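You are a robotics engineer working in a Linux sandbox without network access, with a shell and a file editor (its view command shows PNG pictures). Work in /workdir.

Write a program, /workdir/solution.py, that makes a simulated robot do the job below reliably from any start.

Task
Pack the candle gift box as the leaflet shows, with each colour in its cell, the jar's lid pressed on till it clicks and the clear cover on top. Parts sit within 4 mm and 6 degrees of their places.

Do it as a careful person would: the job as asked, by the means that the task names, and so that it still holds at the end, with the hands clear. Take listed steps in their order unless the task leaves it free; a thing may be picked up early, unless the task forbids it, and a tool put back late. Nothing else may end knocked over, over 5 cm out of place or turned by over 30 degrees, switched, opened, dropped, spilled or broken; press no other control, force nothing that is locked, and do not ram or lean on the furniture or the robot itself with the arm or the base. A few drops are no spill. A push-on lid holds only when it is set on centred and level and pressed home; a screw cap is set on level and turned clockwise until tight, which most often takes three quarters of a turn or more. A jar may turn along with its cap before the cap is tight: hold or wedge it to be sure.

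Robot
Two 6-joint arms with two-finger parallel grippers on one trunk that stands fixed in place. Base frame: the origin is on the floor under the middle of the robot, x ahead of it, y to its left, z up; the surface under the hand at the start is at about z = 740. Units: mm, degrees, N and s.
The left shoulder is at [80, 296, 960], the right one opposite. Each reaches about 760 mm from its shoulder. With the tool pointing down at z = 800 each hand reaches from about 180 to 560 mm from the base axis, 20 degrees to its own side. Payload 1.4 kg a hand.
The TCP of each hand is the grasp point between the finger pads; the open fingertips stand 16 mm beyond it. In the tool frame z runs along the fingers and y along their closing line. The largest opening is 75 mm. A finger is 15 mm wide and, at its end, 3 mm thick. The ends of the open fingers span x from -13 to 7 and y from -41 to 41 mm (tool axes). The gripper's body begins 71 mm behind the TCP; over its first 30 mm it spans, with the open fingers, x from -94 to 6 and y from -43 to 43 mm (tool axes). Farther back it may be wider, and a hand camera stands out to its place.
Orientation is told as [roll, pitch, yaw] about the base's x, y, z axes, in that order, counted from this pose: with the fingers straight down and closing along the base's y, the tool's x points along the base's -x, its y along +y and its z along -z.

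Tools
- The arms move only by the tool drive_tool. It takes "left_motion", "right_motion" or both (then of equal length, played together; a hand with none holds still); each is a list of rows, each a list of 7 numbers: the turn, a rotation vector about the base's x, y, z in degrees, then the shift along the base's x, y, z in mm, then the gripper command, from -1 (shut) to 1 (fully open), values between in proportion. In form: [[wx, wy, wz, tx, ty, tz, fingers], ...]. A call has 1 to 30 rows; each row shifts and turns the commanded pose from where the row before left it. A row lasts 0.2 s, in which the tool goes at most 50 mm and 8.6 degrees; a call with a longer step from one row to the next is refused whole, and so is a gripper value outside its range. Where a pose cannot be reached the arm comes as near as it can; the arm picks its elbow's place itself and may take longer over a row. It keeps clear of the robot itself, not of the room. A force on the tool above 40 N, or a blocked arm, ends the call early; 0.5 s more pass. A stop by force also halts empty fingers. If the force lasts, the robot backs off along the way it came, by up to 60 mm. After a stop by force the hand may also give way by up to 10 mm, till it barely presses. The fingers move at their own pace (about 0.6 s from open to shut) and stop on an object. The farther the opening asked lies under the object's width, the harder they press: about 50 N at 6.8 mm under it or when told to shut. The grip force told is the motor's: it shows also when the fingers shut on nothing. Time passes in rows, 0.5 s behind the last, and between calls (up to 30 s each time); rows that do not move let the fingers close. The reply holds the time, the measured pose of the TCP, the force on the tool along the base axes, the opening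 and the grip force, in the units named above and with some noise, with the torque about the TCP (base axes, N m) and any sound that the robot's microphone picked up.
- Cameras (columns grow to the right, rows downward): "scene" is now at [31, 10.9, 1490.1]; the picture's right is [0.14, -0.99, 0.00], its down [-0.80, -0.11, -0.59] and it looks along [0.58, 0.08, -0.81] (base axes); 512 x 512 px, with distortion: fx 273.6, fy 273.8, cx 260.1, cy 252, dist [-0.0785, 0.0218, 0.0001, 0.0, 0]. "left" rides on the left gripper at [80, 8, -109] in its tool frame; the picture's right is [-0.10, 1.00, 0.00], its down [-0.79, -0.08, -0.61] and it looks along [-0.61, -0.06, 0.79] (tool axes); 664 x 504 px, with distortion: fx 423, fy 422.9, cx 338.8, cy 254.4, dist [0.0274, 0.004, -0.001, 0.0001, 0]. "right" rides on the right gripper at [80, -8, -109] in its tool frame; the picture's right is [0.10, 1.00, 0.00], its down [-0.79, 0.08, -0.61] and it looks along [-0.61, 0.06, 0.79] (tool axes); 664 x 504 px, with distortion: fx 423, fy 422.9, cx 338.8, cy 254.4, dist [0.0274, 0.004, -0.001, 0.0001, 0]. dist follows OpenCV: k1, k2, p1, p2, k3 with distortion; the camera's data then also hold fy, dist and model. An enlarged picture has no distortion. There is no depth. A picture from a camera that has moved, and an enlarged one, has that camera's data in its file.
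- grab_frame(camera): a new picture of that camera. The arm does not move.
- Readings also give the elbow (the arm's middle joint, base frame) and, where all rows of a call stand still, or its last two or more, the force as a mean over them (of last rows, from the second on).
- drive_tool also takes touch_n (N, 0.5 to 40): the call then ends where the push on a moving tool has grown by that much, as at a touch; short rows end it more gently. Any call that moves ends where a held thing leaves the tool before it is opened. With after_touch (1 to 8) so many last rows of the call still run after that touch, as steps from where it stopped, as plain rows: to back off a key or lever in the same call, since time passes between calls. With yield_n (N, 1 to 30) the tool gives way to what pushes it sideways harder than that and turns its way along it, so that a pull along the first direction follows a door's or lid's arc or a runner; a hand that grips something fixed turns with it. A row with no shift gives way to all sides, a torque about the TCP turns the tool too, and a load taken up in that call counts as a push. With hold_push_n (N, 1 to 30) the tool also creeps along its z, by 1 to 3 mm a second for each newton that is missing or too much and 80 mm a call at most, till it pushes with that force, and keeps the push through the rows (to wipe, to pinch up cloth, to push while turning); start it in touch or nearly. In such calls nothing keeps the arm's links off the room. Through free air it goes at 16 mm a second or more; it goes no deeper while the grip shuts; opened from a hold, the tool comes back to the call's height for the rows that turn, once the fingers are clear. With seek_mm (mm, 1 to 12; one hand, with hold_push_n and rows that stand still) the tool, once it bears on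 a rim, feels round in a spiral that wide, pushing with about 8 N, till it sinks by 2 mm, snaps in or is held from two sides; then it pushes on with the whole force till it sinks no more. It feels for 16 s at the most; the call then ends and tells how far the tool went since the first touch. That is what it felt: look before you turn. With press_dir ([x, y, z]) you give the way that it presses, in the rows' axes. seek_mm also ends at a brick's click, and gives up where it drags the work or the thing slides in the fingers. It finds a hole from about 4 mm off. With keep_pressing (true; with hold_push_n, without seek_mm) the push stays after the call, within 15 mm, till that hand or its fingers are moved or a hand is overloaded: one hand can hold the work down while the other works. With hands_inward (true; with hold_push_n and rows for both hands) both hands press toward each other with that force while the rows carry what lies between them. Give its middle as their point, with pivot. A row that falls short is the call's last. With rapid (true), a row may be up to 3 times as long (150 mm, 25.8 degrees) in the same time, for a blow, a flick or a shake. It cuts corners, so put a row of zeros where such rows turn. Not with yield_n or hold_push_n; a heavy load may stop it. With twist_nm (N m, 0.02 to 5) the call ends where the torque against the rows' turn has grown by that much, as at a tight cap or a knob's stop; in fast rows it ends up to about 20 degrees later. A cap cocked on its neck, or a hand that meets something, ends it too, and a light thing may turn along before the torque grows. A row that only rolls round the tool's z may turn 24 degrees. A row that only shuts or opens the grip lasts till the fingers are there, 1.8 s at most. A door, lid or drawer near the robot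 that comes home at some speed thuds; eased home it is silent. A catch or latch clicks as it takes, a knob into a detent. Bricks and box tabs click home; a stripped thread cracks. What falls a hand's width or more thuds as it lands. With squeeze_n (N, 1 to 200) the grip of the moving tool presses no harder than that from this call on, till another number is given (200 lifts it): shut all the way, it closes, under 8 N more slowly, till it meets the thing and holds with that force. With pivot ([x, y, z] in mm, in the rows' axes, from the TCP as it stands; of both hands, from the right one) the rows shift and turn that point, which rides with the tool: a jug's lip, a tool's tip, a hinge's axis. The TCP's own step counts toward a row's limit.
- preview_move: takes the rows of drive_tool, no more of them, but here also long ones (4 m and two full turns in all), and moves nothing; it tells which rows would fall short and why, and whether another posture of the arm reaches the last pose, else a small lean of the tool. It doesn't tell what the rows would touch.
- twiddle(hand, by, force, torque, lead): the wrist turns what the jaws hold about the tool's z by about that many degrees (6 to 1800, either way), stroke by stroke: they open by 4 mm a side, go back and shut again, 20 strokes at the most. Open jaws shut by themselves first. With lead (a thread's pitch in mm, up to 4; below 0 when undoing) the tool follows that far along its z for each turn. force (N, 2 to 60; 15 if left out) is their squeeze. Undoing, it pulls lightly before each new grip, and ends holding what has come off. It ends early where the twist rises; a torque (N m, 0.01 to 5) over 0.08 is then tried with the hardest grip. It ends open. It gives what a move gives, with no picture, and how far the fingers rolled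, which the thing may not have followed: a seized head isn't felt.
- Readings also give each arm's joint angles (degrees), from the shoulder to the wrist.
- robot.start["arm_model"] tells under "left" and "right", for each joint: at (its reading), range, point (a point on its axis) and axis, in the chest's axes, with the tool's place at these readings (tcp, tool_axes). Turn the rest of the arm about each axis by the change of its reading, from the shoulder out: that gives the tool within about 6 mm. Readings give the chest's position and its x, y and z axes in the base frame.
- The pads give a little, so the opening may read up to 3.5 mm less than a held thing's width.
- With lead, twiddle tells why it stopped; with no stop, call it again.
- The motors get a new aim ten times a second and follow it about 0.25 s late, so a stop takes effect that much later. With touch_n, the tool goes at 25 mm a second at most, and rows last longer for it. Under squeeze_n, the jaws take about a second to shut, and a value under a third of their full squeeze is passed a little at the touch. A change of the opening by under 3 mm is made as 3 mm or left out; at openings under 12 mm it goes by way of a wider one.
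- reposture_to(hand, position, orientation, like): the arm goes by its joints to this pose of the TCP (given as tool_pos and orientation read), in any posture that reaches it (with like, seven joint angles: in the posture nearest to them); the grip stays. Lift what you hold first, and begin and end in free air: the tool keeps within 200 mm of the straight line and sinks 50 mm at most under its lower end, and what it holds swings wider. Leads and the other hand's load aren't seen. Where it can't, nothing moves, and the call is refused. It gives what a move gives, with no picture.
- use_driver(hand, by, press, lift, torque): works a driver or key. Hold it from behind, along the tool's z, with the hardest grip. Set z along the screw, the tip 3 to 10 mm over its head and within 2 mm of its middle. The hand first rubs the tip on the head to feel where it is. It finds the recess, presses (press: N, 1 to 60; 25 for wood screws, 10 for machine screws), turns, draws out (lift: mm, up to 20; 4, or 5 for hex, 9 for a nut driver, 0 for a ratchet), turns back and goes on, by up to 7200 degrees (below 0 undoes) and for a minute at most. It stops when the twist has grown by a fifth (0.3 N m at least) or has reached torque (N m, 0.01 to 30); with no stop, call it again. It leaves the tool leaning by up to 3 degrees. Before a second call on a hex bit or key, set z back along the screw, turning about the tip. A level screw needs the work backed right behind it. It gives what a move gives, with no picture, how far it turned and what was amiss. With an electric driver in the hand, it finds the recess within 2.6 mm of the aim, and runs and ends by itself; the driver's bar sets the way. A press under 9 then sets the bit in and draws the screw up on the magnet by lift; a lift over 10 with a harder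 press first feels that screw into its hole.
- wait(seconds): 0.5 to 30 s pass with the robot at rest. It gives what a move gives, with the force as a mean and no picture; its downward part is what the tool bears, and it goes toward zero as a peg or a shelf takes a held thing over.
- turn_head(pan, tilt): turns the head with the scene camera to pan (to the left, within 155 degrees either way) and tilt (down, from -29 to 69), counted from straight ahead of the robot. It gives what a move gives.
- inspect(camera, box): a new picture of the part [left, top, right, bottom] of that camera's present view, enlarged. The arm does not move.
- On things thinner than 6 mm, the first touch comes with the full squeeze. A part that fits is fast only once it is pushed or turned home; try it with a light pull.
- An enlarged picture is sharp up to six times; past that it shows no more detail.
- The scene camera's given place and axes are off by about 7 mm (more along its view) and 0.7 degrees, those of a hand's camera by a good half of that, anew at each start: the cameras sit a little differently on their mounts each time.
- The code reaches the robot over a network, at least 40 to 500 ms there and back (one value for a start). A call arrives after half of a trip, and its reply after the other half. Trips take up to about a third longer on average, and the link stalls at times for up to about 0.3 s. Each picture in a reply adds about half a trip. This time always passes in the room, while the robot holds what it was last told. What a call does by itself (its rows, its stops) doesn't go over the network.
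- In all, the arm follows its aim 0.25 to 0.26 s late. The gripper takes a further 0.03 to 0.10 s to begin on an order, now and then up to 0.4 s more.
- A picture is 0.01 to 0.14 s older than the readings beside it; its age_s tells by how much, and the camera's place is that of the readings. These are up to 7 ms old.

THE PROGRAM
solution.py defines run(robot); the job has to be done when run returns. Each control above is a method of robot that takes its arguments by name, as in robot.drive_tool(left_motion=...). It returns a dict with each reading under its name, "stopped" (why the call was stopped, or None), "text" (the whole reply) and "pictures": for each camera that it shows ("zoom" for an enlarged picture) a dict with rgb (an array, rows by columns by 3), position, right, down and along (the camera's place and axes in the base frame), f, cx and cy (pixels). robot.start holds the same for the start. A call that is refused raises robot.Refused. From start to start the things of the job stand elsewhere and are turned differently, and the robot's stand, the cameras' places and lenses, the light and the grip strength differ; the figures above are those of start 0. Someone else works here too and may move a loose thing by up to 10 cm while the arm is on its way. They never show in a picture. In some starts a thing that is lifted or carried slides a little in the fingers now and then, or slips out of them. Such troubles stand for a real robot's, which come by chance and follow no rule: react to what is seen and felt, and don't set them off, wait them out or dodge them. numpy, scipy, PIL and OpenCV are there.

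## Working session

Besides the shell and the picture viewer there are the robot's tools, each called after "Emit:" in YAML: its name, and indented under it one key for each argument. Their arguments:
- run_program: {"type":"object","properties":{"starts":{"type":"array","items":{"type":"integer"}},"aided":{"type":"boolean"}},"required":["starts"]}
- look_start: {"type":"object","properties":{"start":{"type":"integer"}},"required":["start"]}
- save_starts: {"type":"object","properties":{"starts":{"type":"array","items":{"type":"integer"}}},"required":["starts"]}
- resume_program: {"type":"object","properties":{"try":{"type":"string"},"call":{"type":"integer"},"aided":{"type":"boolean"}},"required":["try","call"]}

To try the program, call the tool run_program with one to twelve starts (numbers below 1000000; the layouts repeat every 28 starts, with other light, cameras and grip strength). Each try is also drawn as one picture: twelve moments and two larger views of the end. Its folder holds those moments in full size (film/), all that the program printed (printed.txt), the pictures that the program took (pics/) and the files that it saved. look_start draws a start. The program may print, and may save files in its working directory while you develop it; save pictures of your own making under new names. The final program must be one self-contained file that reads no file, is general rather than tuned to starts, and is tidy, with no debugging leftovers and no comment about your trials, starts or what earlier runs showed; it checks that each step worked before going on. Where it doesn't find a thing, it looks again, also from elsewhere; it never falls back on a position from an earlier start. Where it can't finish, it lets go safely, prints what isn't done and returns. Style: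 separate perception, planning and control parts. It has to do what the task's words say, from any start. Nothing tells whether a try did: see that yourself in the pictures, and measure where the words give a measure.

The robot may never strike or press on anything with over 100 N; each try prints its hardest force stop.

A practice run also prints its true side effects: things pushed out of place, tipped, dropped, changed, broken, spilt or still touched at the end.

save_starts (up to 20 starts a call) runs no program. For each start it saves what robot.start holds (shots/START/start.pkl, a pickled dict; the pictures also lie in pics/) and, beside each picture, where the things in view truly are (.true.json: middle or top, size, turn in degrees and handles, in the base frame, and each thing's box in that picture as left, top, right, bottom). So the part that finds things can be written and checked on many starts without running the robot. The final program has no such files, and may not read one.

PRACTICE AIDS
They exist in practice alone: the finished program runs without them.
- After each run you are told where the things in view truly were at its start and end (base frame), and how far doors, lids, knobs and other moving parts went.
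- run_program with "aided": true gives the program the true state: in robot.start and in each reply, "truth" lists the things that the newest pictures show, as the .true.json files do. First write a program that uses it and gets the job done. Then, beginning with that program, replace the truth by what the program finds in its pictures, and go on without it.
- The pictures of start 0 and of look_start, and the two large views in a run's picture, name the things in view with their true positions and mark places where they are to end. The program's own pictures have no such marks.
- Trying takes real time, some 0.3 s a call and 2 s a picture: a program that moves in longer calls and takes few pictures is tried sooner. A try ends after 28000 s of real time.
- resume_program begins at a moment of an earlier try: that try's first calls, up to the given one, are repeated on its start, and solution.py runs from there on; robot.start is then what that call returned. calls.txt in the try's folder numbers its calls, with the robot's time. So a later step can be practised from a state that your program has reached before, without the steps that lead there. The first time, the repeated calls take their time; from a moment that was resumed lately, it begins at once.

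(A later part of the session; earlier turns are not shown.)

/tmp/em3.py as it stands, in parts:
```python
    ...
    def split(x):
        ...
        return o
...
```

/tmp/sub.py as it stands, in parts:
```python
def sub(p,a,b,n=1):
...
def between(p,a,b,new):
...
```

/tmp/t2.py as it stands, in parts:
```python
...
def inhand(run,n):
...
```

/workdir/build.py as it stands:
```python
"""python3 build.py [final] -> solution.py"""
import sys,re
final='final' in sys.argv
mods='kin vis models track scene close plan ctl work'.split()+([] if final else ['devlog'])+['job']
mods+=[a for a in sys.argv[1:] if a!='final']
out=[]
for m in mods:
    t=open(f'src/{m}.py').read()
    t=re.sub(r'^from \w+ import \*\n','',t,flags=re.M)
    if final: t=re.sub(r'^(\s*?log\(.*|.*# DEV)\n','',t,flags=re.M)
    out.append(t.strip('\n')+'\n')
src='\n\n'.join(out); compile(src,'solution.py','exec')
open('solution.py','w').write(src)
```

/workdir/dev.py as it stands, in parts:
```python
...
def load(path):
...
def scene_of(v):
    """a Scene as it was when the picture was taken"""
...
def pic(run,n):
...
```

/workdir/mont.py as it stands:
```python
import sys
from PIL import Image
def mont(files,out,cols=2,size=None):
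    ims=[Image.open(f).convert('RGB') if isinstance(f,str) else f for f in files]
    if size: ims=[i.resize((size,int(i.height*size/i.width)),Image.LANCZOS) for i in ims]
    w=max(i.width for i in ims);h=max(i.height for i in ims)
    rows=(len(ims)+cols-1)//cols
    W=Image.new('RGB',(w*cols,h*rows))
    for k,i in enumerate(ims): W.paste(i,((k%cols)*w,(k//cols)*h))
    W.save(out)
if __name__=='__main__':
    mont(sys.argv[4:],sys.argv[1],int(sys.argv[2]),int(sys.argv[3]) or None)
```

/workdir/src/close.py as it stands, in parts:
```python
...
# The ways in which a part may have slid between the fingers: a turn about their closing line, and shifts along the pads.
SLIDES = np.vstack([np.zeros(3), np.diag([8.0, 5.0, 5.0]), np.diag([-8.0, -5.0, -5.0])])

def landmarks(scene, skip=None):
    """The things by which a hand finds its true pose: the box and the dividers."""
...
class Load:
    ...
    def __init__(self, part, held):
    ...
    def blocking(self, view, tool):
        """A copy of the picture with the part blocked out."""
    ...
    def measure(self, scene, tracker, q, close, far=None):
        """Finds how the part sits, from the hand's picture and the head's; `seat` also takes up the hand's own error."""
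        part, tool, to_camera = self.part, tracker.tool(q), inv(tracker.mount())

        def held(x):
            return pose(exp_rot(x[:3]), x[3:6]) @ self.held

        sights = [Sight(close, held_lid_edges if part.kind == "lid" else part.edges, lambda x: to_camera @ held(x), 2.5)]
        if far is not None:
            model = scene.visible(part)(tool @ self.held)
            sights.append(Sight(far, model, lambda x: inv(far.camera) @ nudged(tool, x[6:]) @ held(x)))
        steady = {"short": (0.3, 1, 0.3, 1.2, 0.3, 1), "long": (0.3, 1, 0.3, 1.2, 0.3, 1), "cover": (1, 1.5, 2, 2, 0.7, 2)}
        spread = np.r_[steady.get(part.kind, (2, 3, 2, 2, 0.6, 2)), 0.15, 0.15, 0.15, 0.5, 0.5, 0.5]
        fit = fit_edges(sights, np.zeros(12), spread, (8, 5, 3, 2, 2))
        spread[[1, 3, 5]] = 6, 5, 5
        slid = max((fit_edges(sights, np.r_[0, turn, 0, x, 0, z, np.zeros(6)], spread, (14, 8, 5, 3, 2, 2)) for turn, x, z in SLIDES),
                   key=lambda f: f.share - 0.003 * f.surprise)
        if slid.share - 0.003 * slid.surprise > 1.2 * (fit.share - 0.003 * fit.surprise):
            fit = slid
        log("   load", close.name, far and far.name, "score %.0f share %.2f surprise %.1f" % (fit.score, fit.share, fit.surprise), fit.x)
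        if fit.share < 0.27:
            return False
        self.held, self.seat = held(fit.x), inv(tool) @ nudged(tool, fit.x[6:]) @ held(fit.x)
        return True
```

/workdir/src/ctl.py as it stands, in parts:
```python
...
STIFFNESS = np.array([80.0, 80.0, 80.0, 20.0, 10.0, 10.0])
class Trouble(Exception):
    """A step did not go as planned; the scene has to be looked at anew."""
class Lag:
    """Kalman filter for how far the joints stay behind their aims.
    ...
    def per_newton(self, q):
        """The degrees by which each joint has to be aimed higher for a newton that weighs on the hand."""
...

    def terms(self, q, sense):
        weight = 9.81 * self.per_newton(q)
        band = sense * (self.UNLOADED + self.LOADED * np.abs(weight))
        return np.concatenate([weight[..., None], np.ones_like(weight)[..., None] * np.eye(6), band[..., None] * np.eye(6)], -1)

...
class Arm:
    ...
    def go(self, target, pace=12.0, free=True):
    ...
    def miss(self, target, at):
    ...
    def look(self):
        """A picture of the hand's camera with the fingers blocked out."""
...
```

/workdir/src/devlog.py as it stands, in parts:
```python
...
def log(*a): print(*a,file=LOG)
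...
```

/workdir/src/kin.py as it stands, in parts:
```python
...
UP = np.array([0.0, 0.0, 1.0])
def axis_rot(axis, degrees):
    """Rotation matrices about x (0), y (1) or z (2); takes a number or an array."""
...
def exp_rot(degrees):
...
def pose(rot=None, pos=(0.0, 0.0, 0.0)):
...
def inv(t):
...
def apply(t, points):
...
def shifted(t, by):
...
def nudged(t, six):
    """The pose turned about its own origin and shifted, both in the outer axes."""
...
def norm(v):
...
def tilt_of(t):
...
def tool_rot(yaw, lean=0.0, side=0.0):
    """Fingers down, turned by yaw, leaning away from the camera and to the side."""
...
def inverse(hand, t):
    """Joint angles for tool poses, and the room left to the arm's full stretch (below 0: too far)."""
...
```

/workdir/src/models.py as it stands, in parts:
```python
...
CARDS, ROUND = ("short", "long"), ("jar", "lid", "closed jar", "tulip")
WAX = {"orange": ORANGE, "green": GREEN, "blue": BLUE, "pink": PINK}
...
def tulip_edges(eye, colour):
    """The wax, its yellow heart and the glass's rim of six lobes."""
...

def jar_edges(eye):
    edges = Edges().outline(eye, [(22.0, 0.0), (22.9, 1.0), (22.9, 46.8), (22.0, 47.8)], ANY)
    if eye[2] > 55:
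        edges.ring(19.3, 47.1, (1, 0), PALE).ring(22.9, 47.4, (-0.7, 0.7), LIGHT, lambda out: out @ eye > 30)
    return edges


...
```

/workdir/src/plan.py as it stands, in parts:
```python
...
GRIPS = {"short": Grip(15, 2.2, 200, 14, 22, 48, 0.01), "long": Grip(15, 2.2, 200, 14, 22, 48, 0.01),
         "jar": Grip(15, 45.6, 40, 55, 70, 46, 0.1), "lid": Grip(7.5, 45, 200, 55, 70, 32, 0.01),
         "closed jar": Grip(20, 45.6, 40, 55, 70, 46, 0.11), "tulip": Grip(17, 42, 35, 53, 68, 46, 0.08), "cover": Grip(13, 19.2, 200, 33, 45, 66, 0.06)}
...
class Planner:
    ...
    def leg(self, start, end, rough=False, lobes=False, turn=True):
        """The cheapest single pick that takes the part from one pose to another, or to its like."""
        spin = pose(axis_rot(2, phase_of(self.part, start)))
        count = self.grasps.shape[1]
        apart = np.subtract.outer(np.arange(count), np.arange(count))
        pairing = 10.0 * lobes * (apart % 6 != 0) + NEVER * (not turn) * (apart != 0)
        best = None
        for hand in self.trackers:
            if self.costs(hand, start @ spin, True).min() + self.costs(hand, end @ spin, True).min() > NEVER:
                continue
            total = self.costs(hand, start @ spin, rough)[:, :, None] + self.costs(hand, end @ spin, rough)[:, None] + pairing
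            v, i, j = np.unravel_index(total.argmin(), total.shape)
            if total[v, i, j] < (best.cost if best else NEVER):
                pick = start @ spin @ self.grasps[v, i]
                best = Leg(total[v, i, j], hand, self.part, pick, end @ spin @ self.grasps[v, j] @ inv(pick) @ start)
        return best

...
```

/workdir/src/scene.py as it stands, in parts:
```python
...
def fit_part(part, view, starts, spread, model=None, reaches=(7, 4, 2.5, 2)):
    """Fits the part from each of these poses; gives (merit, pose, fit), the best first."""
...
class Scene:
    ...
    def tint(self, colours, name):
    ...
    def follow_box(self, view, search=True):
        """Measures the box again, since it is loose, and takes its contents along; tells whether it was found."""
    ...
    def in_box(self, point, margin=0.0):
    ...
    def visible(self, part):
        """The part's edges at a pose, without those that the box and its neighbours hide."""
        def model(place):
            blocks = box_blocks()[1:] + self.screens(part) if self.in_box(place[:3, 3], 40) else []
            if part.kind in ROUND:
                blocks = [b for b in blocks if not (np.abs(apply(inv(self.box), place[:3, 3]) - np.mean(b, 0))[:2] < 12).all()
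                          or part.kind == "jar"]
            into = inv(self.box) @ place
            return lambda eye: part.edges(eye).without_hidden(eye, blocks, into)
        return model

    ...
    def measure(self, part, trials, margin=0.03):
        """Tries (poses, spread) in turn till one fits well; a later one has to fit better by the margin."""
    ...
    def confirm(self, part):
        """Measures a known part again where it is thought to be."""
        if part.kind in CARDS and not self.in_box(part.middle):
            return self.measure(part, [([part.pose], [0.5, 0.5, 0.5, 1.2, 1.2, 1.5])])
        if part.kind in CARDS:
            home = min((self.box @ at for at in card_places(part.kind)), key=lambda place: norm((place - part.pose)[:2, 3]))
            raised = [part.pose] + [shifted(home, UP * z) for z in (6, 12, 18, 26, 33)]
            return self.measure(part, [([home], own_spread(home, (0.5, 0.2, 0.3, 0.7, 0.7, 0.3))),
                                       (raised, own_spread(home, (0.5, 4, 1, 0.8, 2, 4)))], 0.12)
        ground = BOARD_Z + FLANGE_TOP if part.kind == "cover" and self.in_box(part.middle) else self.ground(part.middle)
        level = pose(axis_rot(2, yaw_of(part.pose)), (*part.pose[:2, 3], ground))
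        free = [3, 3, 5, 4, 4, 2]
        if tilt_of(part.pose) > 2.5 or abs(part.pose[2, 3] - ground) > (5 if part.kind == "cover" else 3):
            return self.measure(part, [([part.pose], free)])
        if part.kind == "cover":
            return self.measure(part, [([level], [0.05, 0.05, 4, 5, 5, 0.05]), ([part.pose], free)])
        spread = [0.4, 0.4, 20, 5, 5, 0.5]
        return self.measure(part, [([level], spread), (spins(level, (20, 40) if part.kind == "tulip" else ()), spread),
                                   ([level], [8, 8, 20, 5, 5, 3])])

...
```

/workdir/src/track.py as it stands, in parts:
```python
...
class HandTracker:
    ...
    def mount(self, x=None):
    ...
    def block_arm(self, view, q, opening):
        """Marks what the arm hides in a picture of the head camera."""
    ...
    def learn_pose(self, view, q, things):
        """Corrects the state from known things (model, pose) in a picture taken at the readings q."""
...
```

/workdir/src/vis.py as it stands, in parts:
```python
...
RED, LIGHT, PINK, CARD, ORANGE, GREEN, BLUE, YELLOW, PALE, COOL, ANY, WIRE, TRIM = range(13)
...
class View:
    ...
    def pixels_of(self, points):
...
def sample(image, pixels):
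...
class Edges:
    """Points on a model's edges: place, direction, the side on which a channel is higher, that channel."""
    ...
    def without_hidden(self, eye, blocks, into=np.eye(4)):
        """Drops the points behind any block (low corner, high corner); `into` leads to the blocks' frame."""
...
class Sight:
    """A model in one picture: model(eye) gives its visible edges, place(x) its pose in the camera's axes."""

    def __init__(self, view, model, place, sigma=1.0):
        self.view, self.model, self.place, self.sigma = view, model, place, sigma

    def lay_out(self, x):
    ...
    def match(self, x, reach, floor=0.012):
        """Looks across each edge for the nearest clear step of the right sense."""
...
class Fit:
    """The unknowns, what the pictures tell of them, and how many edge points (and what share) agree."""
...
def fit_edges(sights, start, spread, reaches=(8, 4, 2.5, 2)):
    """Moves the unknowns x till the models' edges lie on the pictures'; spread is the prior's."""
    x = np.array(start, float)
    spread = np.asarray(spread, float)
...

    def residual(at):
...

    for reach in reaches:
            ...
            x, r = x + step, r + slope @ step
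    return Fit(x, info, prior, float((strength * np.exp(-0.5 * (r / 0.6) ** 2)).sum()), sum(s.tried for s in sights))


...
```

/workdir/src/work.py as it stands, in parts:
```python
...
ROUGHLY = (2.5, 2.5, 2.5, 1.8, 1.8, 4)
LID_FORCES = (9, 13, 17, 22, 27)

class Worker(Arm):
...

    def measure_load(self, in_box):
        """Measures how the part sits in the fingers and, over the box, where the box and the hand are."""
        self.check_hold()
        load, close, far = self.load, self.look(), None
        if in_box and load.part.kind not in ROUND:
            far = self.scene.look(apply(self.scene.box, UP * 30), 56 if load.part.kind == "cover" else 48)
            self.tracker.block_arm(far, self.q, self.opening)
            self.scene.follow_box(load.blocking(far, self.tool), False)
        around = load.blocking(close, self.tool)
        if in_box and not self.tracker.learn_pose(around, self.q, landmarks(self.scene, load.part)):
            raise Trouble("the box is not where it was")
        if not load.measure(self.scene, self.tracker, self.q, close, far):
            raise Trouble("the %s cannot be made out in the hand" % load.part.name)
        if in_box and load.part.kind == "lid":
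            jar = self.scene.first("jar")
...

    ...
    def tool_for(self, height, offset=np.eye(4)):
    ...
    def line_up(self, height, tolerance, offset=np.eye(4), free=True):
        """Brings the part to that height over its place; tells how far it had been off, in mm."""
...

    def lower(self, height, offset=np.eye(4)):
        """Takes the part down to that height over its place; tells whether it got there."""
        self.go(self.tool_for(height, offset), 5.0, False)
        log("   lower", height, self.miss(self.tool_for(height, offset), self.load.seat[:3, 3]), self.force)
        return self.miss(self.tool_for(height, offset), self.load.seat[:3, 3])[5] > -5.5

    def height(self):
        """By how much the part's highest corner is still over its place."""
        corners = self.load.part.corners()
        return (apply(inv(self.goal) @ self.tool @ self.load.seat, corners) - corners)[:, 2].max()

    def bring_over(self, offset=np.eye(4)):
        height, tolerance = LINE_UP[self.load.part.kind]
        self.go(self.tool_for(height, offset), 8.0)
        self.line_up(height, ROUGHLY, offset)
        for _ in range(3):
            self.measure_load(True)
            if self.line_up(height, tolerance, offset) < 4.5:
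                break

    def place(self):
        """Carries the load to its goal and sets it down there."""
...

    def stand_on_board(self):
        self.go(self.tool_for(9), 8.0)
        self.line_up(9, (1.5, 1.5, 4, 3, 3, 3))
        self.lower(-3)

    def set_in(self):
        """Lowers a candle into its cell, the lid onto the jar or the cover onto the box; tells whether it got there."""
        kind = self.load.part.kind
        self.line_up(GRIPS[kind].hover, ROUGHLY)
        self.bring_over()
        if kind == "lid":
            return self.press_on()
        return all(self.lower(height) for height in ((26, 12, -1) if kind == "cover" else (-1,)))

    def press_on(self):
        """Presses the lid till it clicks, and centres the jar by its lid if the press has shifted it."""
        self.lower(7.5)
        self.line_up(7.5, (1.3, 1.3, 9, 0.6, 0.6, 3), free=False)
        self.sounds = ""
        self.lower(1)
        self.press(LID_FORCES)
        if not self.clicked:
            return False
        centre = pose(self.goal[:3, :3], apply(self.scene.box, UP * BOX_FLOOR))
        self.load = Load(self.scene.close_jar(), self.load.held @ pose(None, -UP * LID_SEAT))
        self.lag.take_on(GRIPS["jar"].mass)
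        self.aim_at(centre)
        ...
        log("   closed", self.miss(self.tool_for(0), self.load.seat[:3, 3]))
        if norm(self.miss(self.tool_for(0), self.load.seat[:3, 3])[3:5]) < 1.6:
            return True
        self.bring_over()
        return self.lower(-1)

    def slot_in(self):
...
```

View /tmp/m.png

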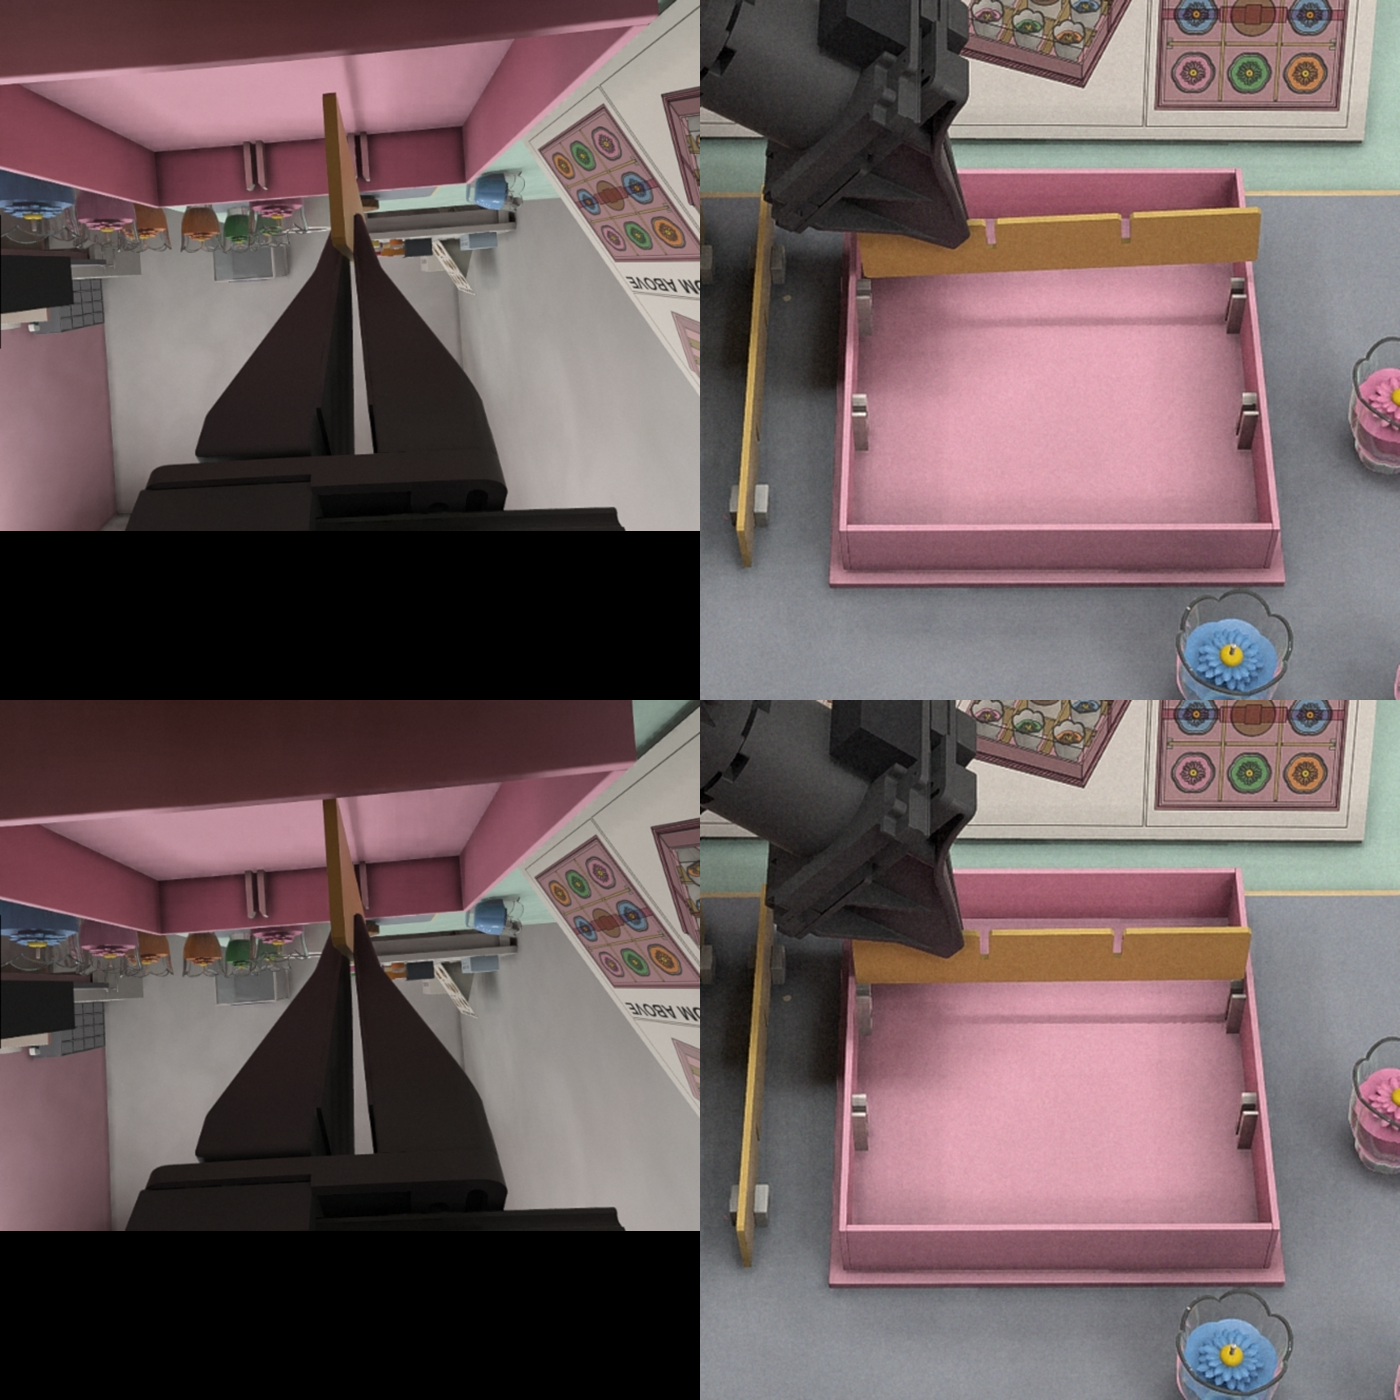

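```bash
cd /workdir; cat src/track.py; cat /tmp/sub.py; cat /tmp/c2.py; grep -h "learn" runs/02*/log.txt runs/019*/log.txt | awk '{print $3, int($9*20)/20}' | sort | uniq -c
```

```text
from models import *

# ---------------------------------------------------------------- perception: where a hand truly is


def camera_mount(hand):
    s = SIDE[hand]
    axes = np.array([[-0.0975 * s, -0.787, -0.6092], [0.9952, -0.077 * s, -0.0597 * s], [0.0, -0.6121, 0.7908]])
    u, _, vt = np.linalg.svd(axes)
    return pose(u @ vt, (80.0, 7.8 * s, -109.2))


class HandTracker:
    """Kalman filter for what separates a hand's true pose from its readings.

    State: joint offsets, a shift of the whole arm, the camera's error on its mount, and the
    joints' momentary slack, which is forgotten as the arm moves on.
    """

    OFFSETS, SHIFT, MOUNT, SLACK = slice(0, 6), slice(6, 9), slice(9, 15), slice(15, 21)
    SLACK_SPREAD = np.array([0.1, 0.15, 0.15, 0.2, 0.15, 0.15])

    def __init__(self, hand):
        self.hand = hand
        self.nominal = camera_mount(hand)
        self.x = np.zeros(21)
        spread = np.r_[1.1, 1.3, 1.0, 4.0, 3.0, 2.5, 13.0, 13.0, 8.0, 0.4, 0.4, 0.4, 3.5, 2.5, 4.5, self.SLACK_SPREAD]
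        # The offsets turn the hand much but shift it little in the middle of its work.
        usual = inverse(hand, pose(tool_rot(0), (400.0, 220.0 * SIDE[hand], 850.0)))[0]
        link = np.eye(21)
        link[self.SHIFT, self.OFFSETS] = -(forward(hand, usual + np.eye(6))[:, :3, 3] - forward(hand, usual)[:3, 3]).T
        self.cov = link @ np.diag(spread ** 2) @ link.T

    def tool(self, q, x=None):
        x = self.x if x is None else x
        t = forward(self.hand, np.asarray(q) + x[self.OFFSETS] + x[self.SLACK])
        t[..., :3, 3] += x[self.SHIFT]
        return t

    def chain(self, q):
        t, points = arm_chain(self.hand, np.asarray(q) + self.x[self.OFFSETS] + self.x[self.SLACK])
        t[..., :3, 3] += self.x[self.SHIFT]
        return t, points + self.x[self.SHIFT]

    def mount(self, x=None):
        return nudged(self.nominal, (self.x if x is None else x)[self.MOUNT])

    def camera(self, q, x=None):
        return self.tool(q, x) @ self.mount(x)

    def solve(self, tools):
        """The readings at which the hand truly has these poses, and the room left to the limits."""
        tools = np.array(tools, float)
        tools[..., :3, 3] -= self.x[self.SHIFT]
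        q, stretch = inverse(self.hand, tools)
        q = q - self.x[self.OFFSETS] - self.x[self.SLACK]
        return q, np.minimum(stretch, joint_room(q))

    def moved(self, degrees):
        keep = math.exp(-degrees / 25.0)
        self.x[self.SLACK] *= keep
        self.cov[self.SLACK] *= keep
        self.cov[:, self.SLACK] *= keep
        self.cov[self.SLACK, self.SLACK] += np.diag(self.SLACK_SPREAD ** 2 * (1 - keep ** 2))

    def linearised(self, locate):
        """The pose locate(state), its slope over the state, and its covariance."""
        now = locate(self.x)
        slope = np.stack([gap(locate(self.x + 0.01 * e), now) / 0.01 for e in np.eye(len(self.x))], 1)
        return now, slope, slope @ self.cov @ slope.T + np.diag([1e-4] * 3 + [1e-3] * 3)

    def absorb(self, slope, spread, fit):
        inverse_spread = np.linalg.inv(spread)
        gain = self.cov @ slope.T @ inverse_spread
        self.x = self.x + gain @ fit.x
        self.cov = self.cov - gain @ (spread - np.linalg.inv(inverse_spread + fit.info)) @ gain.T
        self.cov = (self.cov + self.cov.T) / 2

    def learn_mount(self, view, opening):
        """Finds the camera's place on the hand from the outline of the open fingers."""
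        now, slope, spread = self.linearised(self.mount)
        sight = Sight(view, lambda eye: finger_edges(opening), lambda x: inv(nudged(now, x)), 1.5)
        starts = [np.r_[0, 0, 0, now[:3, :3] @ np.cross(np.radians(w), [0, 0, -150])]
                  for w in best_shifts(sight, np.zeros(6), 30, 3)]
        fits = [fit_edges([sight], x, spread, (16, 10, 6, 3, 2, 2)) for x in starts]
        fit = max(fits, key=lambda f: f.score, default=None)
        if fit is None or fit.share < 0.6:
            return False
        self.absorb(slope, spread, fit)
        return True

    def block_hand(self, view, opening):
        to_camera = inv(self.mount())
        rail = np.array([[x, y, z] for x in (-20, 8) for y in (-75, 75) for z in (-58, -90)], float)
        block_out(view, [apply(to_camera, s) for s in finger_solids(opening) + [rail]])

    def block_arm(self, view, q, opening):
        """Marks what the arm hides in a picture of the head camera."""
        tool, joints = self.chain(q)
        ball = np.vstack([axis_rot(2, np.arange(0, 360, 45))[:, :, 0] * r + UP * z for r, z in ((0.7, -0.7), (1, 0), (0.7, 0.7))])
        body = np.array([[x, y, z] for x in (-94, 6) for y in (-48, 48) for z in (-56, -125)], float)
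        rail = np.array([[x, y, z] for x in (-90, 6) for y in (-opening / 2 - 30, opening / 2 + 30) for z in (-56, -80)], float)
        lens = apply(self.mount(), (0, 0, -10))
        pieces = finger_solids(opening) + [body, rail, lens + 20 * ball, np.vstack([lens + 8 * ball, (-20, 0, -140) + 8 * ball])]
        wrist = np.vstack([apply(tool, (-44, 0, -110)), joints[::-1]])
        links = [np.vstack([a + 52 * ball, b + 52 * ball]) for a, b in zip(wrist, wrist[1:4])]
        block_out(view, [apply(inv(view.camera), s) for s in [apply(tool, piece) for piece in pieces] + links], 3)

    def learn_pose(self, view, q, things):
        """Corrects the state from known things (model, pose) in a picture taken at the readings q."""
        now, slope, spread = self.linearised(lambda x: self.camera(q, x))
        sights = [Sight(view, model, lambda x, t=t: inv(nudged(now, x)) @ t, 1.6) for model, t in things]
        lever = np.hstack([np.cross(np.eye(3), 200 * now[:3, 2]).T * math.pi / 180, np.eye(3)])
        blur = math.sqrt(np.trace(lever @ spread @ lever.T)) * view.focal[0] / 200
        fit = fit_edges(sights, np.zeros(6), spread, (6, 4, 2.5, 2, 2))
        if blur > 4 or fit.share < 0.5:
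            turns = (-6, -3, 0, 3, 6) if blur > 15 else (0,)
            starts = best_shifts(sights[0], np.zeros(6), int(np.clip(2.5 * blur, 20, 130)), 8 if blur > 15 else 3, turns)
            reaches = (20, 12, 8, 5, 3, 2, 2) if blur > 15 else (12, 8, 5, 3, 2, 2)
            fits = [fit_edges(sights, np.r_[-now[:3, :3] @ w, 0, 0, 0], spread, reaches) for w in starts]
            fit = max(fits + [fit], key=lambda f: f.score - f.surprise)
        good = fit.score > 35 and fit.share > (0.55 if blur > 15 else 0.35) and fit.surprise < 60
        log("   learn", view.name, good, "blur %.1f score %.0f share %.2f surprise %.1f" % (blur, fit.score, fit.share, fit.surprise), fit.x)
        if good:
            self.absorb(slope, spread, fit)
        view.camera = self.camera(q)
        return good
def sub(p,a,b,n=1):
    p='/workdir/src/'+p+'.py'
    s=open(p).read(); assert s.count(a)>=1,(p,a); open(p,'w').write(s.replace(a,b) if n==0 else s.replace(a,b,n))
def between(p,a,b,new):
    p='/workdir/src/'+p+'.py'
    s=open(p).read(); i=s.index(a); j=s.index(b,i) if b else len(s); open(p,'w').write(s[:i]+new+s[j:])
import sys; sys.path.insert(0,'/workdir')
from dev import *
from scene import *
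ims=[]
for a in sys.argv[1:]:
    run,n=a.split(':'); v=pic(run,int(n)); sc=scene_of(v); sc.follow_box(v)
    items=[]
    for p in sc.parts:
        if p.kind in CARDS and sc.in_box(p.middle):
            p.pose=sc.box@min(card_places(p.kind),key=lambda a:norm((sc.box@a-p.pose)[:2,3]))
    for p in sc.parts:
        if p.kind=='long' and sc.in_box(p.middle):
            s=Sight(v,sc.visible(p)(p.pose),lambda x:inv(v.camera)@p.pose); items.append((s.lay_out(None)[1],(0,255,255)))
    c=v.pixels_of(apply(sc.box,UP*30)).astype(int)
    ims.append(draw(v,items,2,(c[0]-150,c[1]-140,c[0]+150,c[1]+150)))
tiles(ims,'/tmp/m.png',3,600)
      1 False 0
      1 False 0.15
      2 False 0.25
      3 False 0.3
      1 False 0.35
      2 False 0.45
      2 False 0.55
      9 True 0.35
      2 True 0.4
     17 True 0.45
     23 True 0.5
     43 True 0.55
     67 True 0.6
     99 True 0.65
    113 True 0.7
     28 True 0.75
      2 True 0.8
```

```bash
cd /workdir; cat > /tmp/t3.py <<'E'
import sys; sys.path.insert(0,'/workdir')
from dev import *
from close import *
def ring(): return np.vstack([axis_rot(2, np.arange(0, 360, 15))[:, :, 0] * r + UP*38 for r in (8, 11, 14)])
for arg in sys.argv[1:]:
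    run,n=arg.split(':'); v=pic(run,int(n)); sc=scene_of(v); sc.follow_box(v)
    for p in list(sc.parts):
        if p.kind=='tulip' and sc.in_box(p.middle):
            out=[]
            base=sc.visible(p)
            for name,keep in (('all',lambda r:r[:,2]>-9),('z>23',lambda r:r[:,2]>23),('z>30',lambda r:r[:,2]>30),('top',lambda r:(r[:,2]>30)&((r[:,9]!=WIRE)))):
                def model(place,keep=keep):
                    m=base(place)
                    def f(eye):
                        r=m(eye).rows; return Edges(r[keep(r)])
                    return f
                a=fit_part(p,v,[p.pose],[0.4,0.4,20,5,5,0.5],model)[0]
                b=fit_part(p,v,[p.pose],[8,8,20,5,5,3],model)[0]
                out.append('%s %.2f/%.2f t%.1f %s'%(name,a[0],b[0],tilt_of(b[1]),(inv(sc.box)@a[1])[:2,3].round(1)))
            col=[sc.tint(sample(v.soft,v.pixels_of(apply(p.pose,ring()))[None]),c).mean() for c in WAX]
            print(arg[4:],p.colour,*out,np.round(col,2),sep=' | ')
E
python3 /tmp/t3.py 020_start1:97 020_start16:92 020_start9:102 020_start0:91 020_start5:157
```

```text
start1:97 | orange | all 0.38/0.36 t4.0 [62.  58.1] | z>23 0.46/0.44 t4.1 [62.  58.1] | z>30 0.48/0.47 t4.1 [62.  58.1] | top 0.70/0.72 t1.6 [62.5 58.1] | [0.96 0.   0.   0.  ]
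start16:92 | orange | all 0.34/0.35 t3.5 [60.5 58.9] | z>23 0.40/0.42 t3.4 [60.5 58.9] | z>30 0.44/0.46 t3.5 [60.5 58.9] | top 0.69/0.74 t2.3 [60.8 58.9] | [0.96 0.   0.   0.  ]
start9:102 | orange | all 0.44/0.45 t1.1 [61.9 56.9] | z>23 0.53/0.55 t1.2 [61.9 56.9] | z>30 0.56/0.58 t1.0 [61.9 56.9] | top 0.67/0.68 t1.4 [62.3 56.9] | [0.93 0.   0.   0.  ]
start0:91 | orange | all 0.46/0.46 t0.6 [63.2 56.9] | z>23 0.55/0.56 t0.7 [63.2 57. ] | z>30 0.58/0.59 t0.7 [63.2 56.9] | top 0.68/0.69 t2.0 [63.6 56.8] | [0.83 0.   0.   0.  ]
start5:157 | orange | all 0.49/0.49 t0.9 [63.1 55.6] | z>23 0.59/0.59 t0.9 [63.1 55.7] | z>30 0.61/0.62 t0.8 [63.  55.7] | top 0.73/0.74 t1.9 [63.3 55.6] | [0.88 0.   0.   0.  ]
start5:157 | green | all 0.56/0.58 t1.0 [61.6 -0.2] | z>23 0.64/0.64 t0.5 [61.5 -0.3] | z>30 0.66/0.66 t0.4 [61.5 -0.3] | top 0.73/0.75 t1.1 [61.6 -0.4] | [0.   0.92 0.   0.  ]
start5:157 | pink | all 0.56/0.57 t0.5 [ 62.3 -57.6] | z>23 0.66/0.67 t0.3 [ 62.3 -57.7] | z>30 0.70/0.70 t0.3 [ 62.3 -57.6] | top 0.77/0.77 t0.8 [ 62.5 -57.7] | [0.   0.   0.   0.88]
start5:157 | blue | all 0.64/0.65 t1.2 [ 0.6 57.8] | z>23 0.67/0.68 t1.1 [ 0.6 57.8] | z>30 0.68/0.69 t0.9 [ 0.5 57.8] | top 0.84/0.84 t0.5 [ 0.7 57.9] | [0.   0.   0.97 0.  ]
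start5:157 | blue | all 0.57/0.59 t0.9 [  1.8 -58.1] | z>23 0.62/0.62 t0.4 [  1.7 -58.1] | z>30 0.66/0.66 t0.3 [  1.7 -58. ] | top 0.81/0.82 t1.2 [  1.9 -58. ] | [0.   0.   0.97 0.  ]
start5:157 | pink | all 0.54/0.55 t1.0 [-61.7  59.9] | z>23 0.62/0.63 t1.0 [-61.7  59.9] | z>30 0.67/0.68 t0.9 [-61.7  59.9] | top 0.80/0.80 t0.2 [-61.6  60. ] | [0.   0.   0.   0.93]
start5:157 | green | all 0.56/0.58 t1.5 [-61.2  -1.6] | z>23 0.56/0.58 t1.3 [-61.4  -1.6] | z>30 0.54/0.55 t1.2 [-61.5  -1.5] | top 0.84/0.83 t0.0 [-61.3  -1.4] | [0.   0.96 0.   0.  ]
start5:157 | orange | all 0.46/0.47 t1.1 [-62.6 -55.5] | z>23 0.53/0.55 t1.1 [-62.6 -55.5] | z>30 0.57/0.59 t1.1 [-62.6 -55.5] | top 0.76/0.77 t1.0 [-62.4 -55.5] | [0.93 0.   0.   0.  ]
```

```bash
cd /workdir; cat > /tmp/e1.py <<'E'
import sys; sys.path.insert(0,'/tmp')
from sub import *
# tulips in the box
sub('models','''def jar_edges(eye):''','''def flower_edges(eye, colour):
    """What shows well of a tulip in its cell from afar: the top of the wax and its heart."""
    rows = tulip_edges(eye, colour).rows
    return Edges(rows[(rows[:, 2] > 30) & (rows[:, 9] != WIRE)])


def jar_edges(eye):''')
sub('scene','''            into = inv(self.box) @ place
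            return lambda eye: part.edges(eye).without_hidden(eye, blocks, into)
''','''            into, in_cell = inv(self.box) @ place, part.kind == "tulip" and self.in_box(place[:3, 3]) and tilt_of(place) < 45

            def edges(eye):
                whole = flower_edges(eye, part.colour) if in_cell and norm(eye) > 450 else part.edges(eye)
                return whole.without_hidden(eye, blocks, into)
            return edges
''')
sub('scene','''                                   ([level], [8, 8, 20, 5, 5, 3])])''','''                                   ([level], [8, 8, 20, 5, 5, 3])], 0.1 if self.in_box(part.middle) else 0.03)''')
# scoring at close range
sub('vis','''    def __init__(self, view, model, place, sigma=1.0):
        self.view, self.model, self.place, self.sigma = view, model, place, sigma
''','''    def __init__(self, view, model, place, sigma=1.0, leeway=0.6):
        self.view, self.model, self.place, self.sigma, self.leeway = view, model, place, sigma, leeway
''')
sub('vis','''    return Fit(x, info, prior, float((strength * np.exp(-0.5 * (r / 0.6) ** 2)).sum()), sum(s.tried for s in sights))''',
'''    leeway = np.concatenate([np.full(len(s.weight), s.leeway) for s in sights])
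    return Fit(x, info, prior, float((strength * np.exp(-0.5 * (r / leeway) ** 2)).sum()), sum(s.tried for s in sights))''')
E
python3 /tmp/e1.py
cat > /tmp/t4.py <<'E'
import sys; sys.path.insert(0,'/workdir'); sys.path.insert(0,'/tmp')
from dev import *
from close import *
from t2 import inhand
import re
for run in sys.argv[1:]:
    for l in open('runs/%s/log.txt'%run):
        m=re.match(r'   load v(\d+) None',l)
        if not m: continue
        n=int(m.group(1)); c,t,a,ld=inhand(run,n)
        if ld.part.kind!='tulip': continue
        out=[]
        tc=inv(t.mount())
        for leeway,reaches in ((0.6,(8,5,3,2,2)),(1.2,(8,5,3,3)),(1.6,(8,5,4,4))):
            s=Sight(c,ld.part.edges,lambda x:tc@pose(exp_rot(x[:3]),x[3:6])@ld.held,2.5,leeway)
            f=fit_edges([s],np.zeros(6),(2,3,2,2,.6,2),reaches)
            # a wrong pose for comparison
            w=max(fit_edges([Sight(c,ld.part.edges,lambda x:tc@pose(exp_rot(x[:3]),x[3:6])@pose(axis_rot(1,tt),(dx,0,dz))@ld.held,2.5,leeway)],np.zeros(6),(.3,.3,.3,.3,.3,.3),reaches).share for tt,dx,dz in ((12,0,0),(0,6,0),(0,0,6)))
            out.append('%.2f/%.2f'%(f.share,w))
        print(run[4:],n,ld.part.colour,*out,f.x[[1,3,5]])
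        if 'again' in glob.glob('runs/%s/v%03d*png'%(run,n))[0]: break
E
python3 /tmp/t4.py 020_start0 020_start1 020_start9 020_start16 020_start5
```

```text
start0 89 orange 0.28/0.08 0.47/0.12 0.53/0.15 [ 0.67  0.4  -2.02]
start0 90 orange 0.36/0.04 0.45/0.06 0.48/0.08 [ 0.06  0.13 -0.32]
start0 96 green 0.24/0.11 0.36/0.16 0.41/0.19 [-1.44 -0.23  0.23]
start0 100 green 0.25/0.09 0.36/0.14 0.41/0.17 [-1.41 -0.12  0.23]
start1 95 orange 0.40/0.10 0.54/0.18 0.60/0.23 [ 0.75  0.29 -0.63]
start1 96 orange 0.39/0.06 0.48/0.11 0.51/0.15 [-0.16  0.22 -0.31]
start1 102 orange 0.28/0.10 0.40/0.20 0.46/0.25 [ 1.34  0.21 -0.65]
start1 103 orange 0.08/0.11 0.14/0.21 0.18/0.27 [-0.68  0.46 -0.07]
start1 107 orange 0.09/0.13 0.16/0.24 0.19/0.29 [-0.22  0.31  0.08]
start9 100 orange 0.37/0.11 0.55/0.20 0.62/0.26 [ 0.56  1.03 -1.51]
start9 101 orange 0.35/0.09 0.47/0.14 0.52/0.18 [-0.18  0.25 -0.5 ]
start9 108 orange 0.33/0.09 0.43/0.19 0.49/0.26 [ 0.39  0.22 -0.19]
start9 114 orange 0.28/0.12 0.40/0.20 0.45/0.24 [ 0.28  0.69 -1.19]
start9 119 orange 0.21/0.07 0.36/0.14 0.38/0.18 [-2.32  0.02 -0.1 ]
start16 90 orange 0.49/0.07 0.68/0.13 0.74/0.17 [ 0.53 -0.07 -0.59]
start16 91 orange 0.42/0.04 0.55/0.11 0.60/0.15 [-0.07 -0.05 -0.01]
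start16 97 orange 0.54/0.07 0.70/0.17 0.75/0.22 [ 0.8   0.12 -0.48]
start16 102 orange 0.07/0.07 0.12/0.16 0.15/0.21 [0.97 0.96 0.49]
start5 94 orange 0.40/0.04 0.58/0.07 0.64/0.10 [ 0.55  0.73 -1.22]
start5 95 orange 0.44/0.05 0.57/0.09 0.62/0.11 [ 0.29  0.21 -0.27]
start5 101 green 0.34/0.05 0.48/0.09 0.53/0.12 [ 0.11  0.61 -1.03]
start5 102 green 0.33/0.03 0.44/0.06 0.48/0.07 [ 0.37  0.38 -0.49]
start5 108 pink 0.37/0.08 0.52/0.16 0.59/0.21 [ 0.9  -0.04 -0.27]
start5 109 pink 0.36/0.08 0.51/0.16 0.57/0.20 [-0.03 -0.1   0.09]
start5 115 blue 0.35/0.09 0.47/0.15 0.56/0.19 [-0.3  -0.83  0.81]
start5 116 blue 0.32/0.07 0.43/0.14 0.50/0.18 [ 0.03  0.14 -0.03]
start5 122 blue 0.44/0.14 0.62/0.22 0.69/0.27 [ 1.   -0.24  0.21]
start5 123 blue 0.36/0.07 0.55/0.13 0.62/0.17 [-0.61  0.03 -0.32]
start5 129 pink 0.43/0.10 0.63/0.16 0.70/0.19 [ 0.51  0.75 -1.16]
start5 130 pink 0.47/0.11 0.63/0.16 0.69/0.20 [ 0.25  0.5  -0.71]
start5 136 green 0.41/0.11 0.47/0.19 0.49/0.24 [0.08 0.41 0.53]
start5 142 green 0.37/0.07 0.56/0.13 0.63/0.17 [ 0.46 -0.66  0.68]
start5 143 green 0.34/0.04 0.48/0.09 0.55/0.12 [-0.18 -0.09 -0.1 ]
start5 149 orange 0.41/0.11 0.52/0.22 0.58/0.31 [0.29 0.49 0.98]
start5 155 orange 0.36/0.04 0.53/0.08 0.59/0.11 [ 0.19 -0.5   0.06]
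start5 156 orange 0.34/0.03 0.47/0.06 0.52/0.08 [ 0.25  0.24 -0.36]
```

```bash
cd /workdir; cat > /tmp/e2.py <<'E'
import sys; sys.path.insert(0,'/tmp')
from sub import *
between('close','''        sights = [Sight(close, held_lid_edges''',None,'''        leeway, last = (1.2, (3, 3)) if part.kind in ROUND else (0.6, (2, 2))
        sights = [Sight(close, held_lid_edges if part.kind == "lid" else part.edges, lambda x: to_camera @ held(x), 2.5, leeway)]
        if far is not None:
            model = scene.visible(part)(tool @ self.held)
            sights.append(Sight(far, model, lambda x: inv(far.camera) @ nudged(tool, x[6:]) @ held(x)))
        steady = {"short": (0.3, 1, 0.3, 1.2, 0.3, 1), "long": (0.3, 1, 0.3, 1.2, 0.3, 1), "cover": (1, 1.5, 2, 2, 0.7, 2)}
        spread = np.r_[steady.get(part.kind, (2, 3, 2, 2, 0.6, 2)), 0.15, 0.15, 0.15, 0.5, 0.5, 0.5]
        fit = fit_edges(sights, np.zeros(12), spread, (8, 5, 3, *last))
        for slides, wider in ((SMALL_SLIDES, (6, 5, 5)), (LARGE_SLIDES, (20, 10, 10))):
            spread[[1, 3, 5]] = wider
            slid = max((fit_edges(sights, np.r_[0, turn, 0, x, 0, z, np.zeros(6)], spread, (14, 8, 5, 3, *last)) for turn, x, z in slides),
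                       key=merit)
            fit = slid if merit(slid) > 1.2 * merit(fit) else fit
            if fit.share > 0.36:
                break
        log("   load", close.name, far and far.name, "score %.0f share %.2f surprise %.1f" % (fit.score, fit.share, fit.surprise), fit.x[:6])
        if fit.share < 0.28:
            return False
        self.held, self.seat = held(fit.x), inv(tool) @ nudged(tool, fit.x[6:]) @ held(fit.x)
        return True
''')
sub('close','''        def held(x):
            return pose(exp_rot(x[:3]), x[3:6]) @ self.held
''','''        def held(x):
            return pose(exp_rot(x[:3]), x[3:6]) @ self.held

        def merit(fit):
            return fit.share - 0.003 * fit.surprise
''')
sub('close','''SLIDES = np.vstack([np.zeros(3), np.diag([8.0, 5.0, 5.0]), np.diag([-8.0, -5.0, -5.0])])''',
'''SMALL_SLIDES = np.vstack([np.zeros(3), np.diag([8.0, 5.0, 5.0]), np.diag([-8.0, -5.0, -5.0])])
LARGE_SLIDES = [(turn, x, z) for turn in (-32, -20, -10, 0, 10, 20, 32) for x in (-7, 0, 7) for z in (-6, 1, 8)]''')
sub('track','''        good = fit.score > 35 and fit.share > (0.55 if blur > 15 else 0.35) and fit.surprise < 60''',
'''        good = fit.score > 35 and fit.share > (0.55 if blur > 15 else 0.35 if fit.score < 150 else 0.27) and fit.surprise < 60''')
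between('work','''        load, close, far = self.load, self.look(), None''','''        if in_box and load.part.kind == "lid":''','''        load, close, far = self.load, self.look(), None
        around = load.blocking(close, self.tool)
        if in_box and load.part.kind not in ROUND:
            far = self.look_from_head()
        if in_box and not self.tracker.learn_pose(around, self.q, landmarks(self.scene, load.part)) and far is None:
            self.look_from_head()
            self.tracker.learn_pose(around, self.q, landmarks(self.scene, load.part))
        if not load.measure(self.scene, self.tracker, self.q, close, far) and in_box:
            raise Trouble("the %s cannot be made out in the hand" % load.part.name)
''')
sub('work','''    def measure_load(self, in_box):''','''    def look_from_head(self):
        """A picture of the box past the arm and its load, in which the box is measured again."""
        view = self.scene.look(apply(self.scene.box, UP * 30), 56 if self.load.part.kind == "cover" else 48)
        self.tracker.block_arm(view, self.q, self.opening)
        if not self.scene.follow_box(self.load.blocking(view, self.tool), False):
            raise Trouble("the box is not where it was")
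        return view

    def measure_load(self, in_box):''')
between('work','''    def lower(self, height''','''    def height(self):''','''    def lower(self, height, offset=np.eye(4)):
        """Takes the part down to that height over its place, with a light push if it lags; tells whether it got there."""
        target, beyond = self.tool_for(height, offset), 0.0
        for _ in range(3):
            self.go(shifted(target, -UP * beyond), 5.0, False)
            short = -self.miss(target, self.load.seat[:3, 3])[5]
            log("   lower", height, "%.1f" % beyond, self.miss(target, self.load.seat[:3, 3]), self.force)
            further = min(beyond + short, LIGHT_PUSH * self.lag.give(self.q))
            if short < 3 or further < beyond + 1:
                break
            beyond = further
        return short < 5.5

''')
sub('work','''LID_FORCES = (9, 13, 17, 22, 27)''','''LIGHT_PUSH, LID_FORCES = 3.0, (9, 13, 17, 22, 27)''')
sub('ctl','''    def terms(self, q, sense):''','''    def give(self, q):
        """The millimetres by which the hand yields to a newton from below."""
        return float(np.radians(self.per_newton(q)) ** 2 @ STIFFNESS * 1000)

    def terms(self, q, sense):''')
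sub('work','''        self.go(self.tool_for(height, offset), 8.0)
        self.line_up(height, ROUGHLY, offset)
''','''        self.go(self.tool_for(height, offset), 8.0)
        if self.miss(self.tool_for(height, offset), self.load.seat[:3, 3])[5] < -15:
            raise Trouble("something is in the way of the %s" % self.load.part.name)
        self.line_up(height, ROUGHLY, offset)
''')
between('work','''    def stand_on_board(self):''','''    def press_on(self):''','''    def stand_on_board(self):
        """Stands a round part or the cover on the board, or a divider in its rack."""
        height, tolerance = (19, (1, 1, 0.5, 2, 0.7, 3)) if self.load.part.kind in CARDS else (9, (1.5, 1.5, 4, 3, 3, 3))
        self.go(self.tool_for(height), 8.0)
        if self.load.part.kind in CARDS:
            self.measure_load(True)
        self.line_up(height, tolerance)
        self.lower(-2)

    def set_in(self):
        """Lowers a candle into its cell, the lid onto the jar or the cover onto the box; tells whether it got there."""
        kind = self.load.part.kind
        self.line_up(GRIPS[kind].hover, ROUGHLY)
        self.bring_over()
        if kind == "lid":
            return self.press_on()
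        return all(self.lower(height) for height in (26, 12, -1)) if kind == "cover" else self.touch_down()

    def touch_down(self):
        """Lowers a candle to the box's floor and slides it to the middle of its cell."""
        landed = self.lower(0)
        if landed:
            self.line_up(0.5, (2, 2, 9, 1.0, 1.0, 3), free=False)
        return landed

''')
sub('work','''        if norm(self.miss(self.tool_for(0), self.load.seat[:3, 3])[3:5]) < 1.6:
            return True
        self.bring_over()
        return self.lower(-1)
''','''        if norm(self.miss(self.tool_for(0), self.load.seat[:3, 3])[3:5]) > 3:
            self.bring_over()
        return self.touch_down()
''')
sub('plan','pairing = 10.0 * lobes','pairing = 25.0 * lobes')
E
python3 /tmp/e2.py; python3 build.py; python3 - <<'E'
import sys; sys.path.insert(0,'/workdir/src')
from ctl import *
l=Lag('left')
for p,lean in (((560,0,800),49),((430,60,800),20),((330,150,800),5)):
    q=inverse('left',pose(tool_rot(-20,lean),p))[0]; print(p,l.give(q),l.per_newton(q))
E
python3 /tmp/t2.py 020_start1:103 020_start1:107 020_start16:102 020_start9:119 020_start9:128 020_start0:96
```

```text
(560, 0, 800) 6.714334917736185 [ 0.00000000e+00 -4.02941542e-01 -2.58032517e-01 -4.27547600e-01
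  8.39696144e-02  8.30180484e-05]
(430, 60, 800) 3.1258038927882206 [ 0.00000000e+00 -3.01473850e-01 -1.84658168e-01 -1.13719806e-01
  1.98878417e-02  3.76222133e-05]
(330, 150, 800) 1.4564329998953618 [ 0.00000000e+00 -2.06816431e-01 -1.25933307e-01  6.51927260e-02
 -2.36790087e-02  9.58713153e-06]
   load  None score 46 share 0.51 surprise 4.5 [-1.51 33.92  1.39 -0.25  0.26 -6.09]
   load  None score 54 share 0.56 surprise 3.3 [-0.28 35.39  0.18 -3.98  0.   -1.05]
   load  None score 47 share 0.47 surprise 2.7 [ 0.26 31.76  0.22 -2.15 -0.07 -2.59]
   load  None score 37 share 0.36 surprise 0.6 [ 0.43 -1.97  0.11 -0.13 -0.18 -0.01]
   load  None score 16 share 0.18 surprise 1.8 [  1.01   5.01  -0.55  -5.53  -0.15 -10.19]
   load  None score 42 share 0.35 surprise 0.3 [-0.45 -1.32  0.28 -0.07  0.15 -0.01]
```

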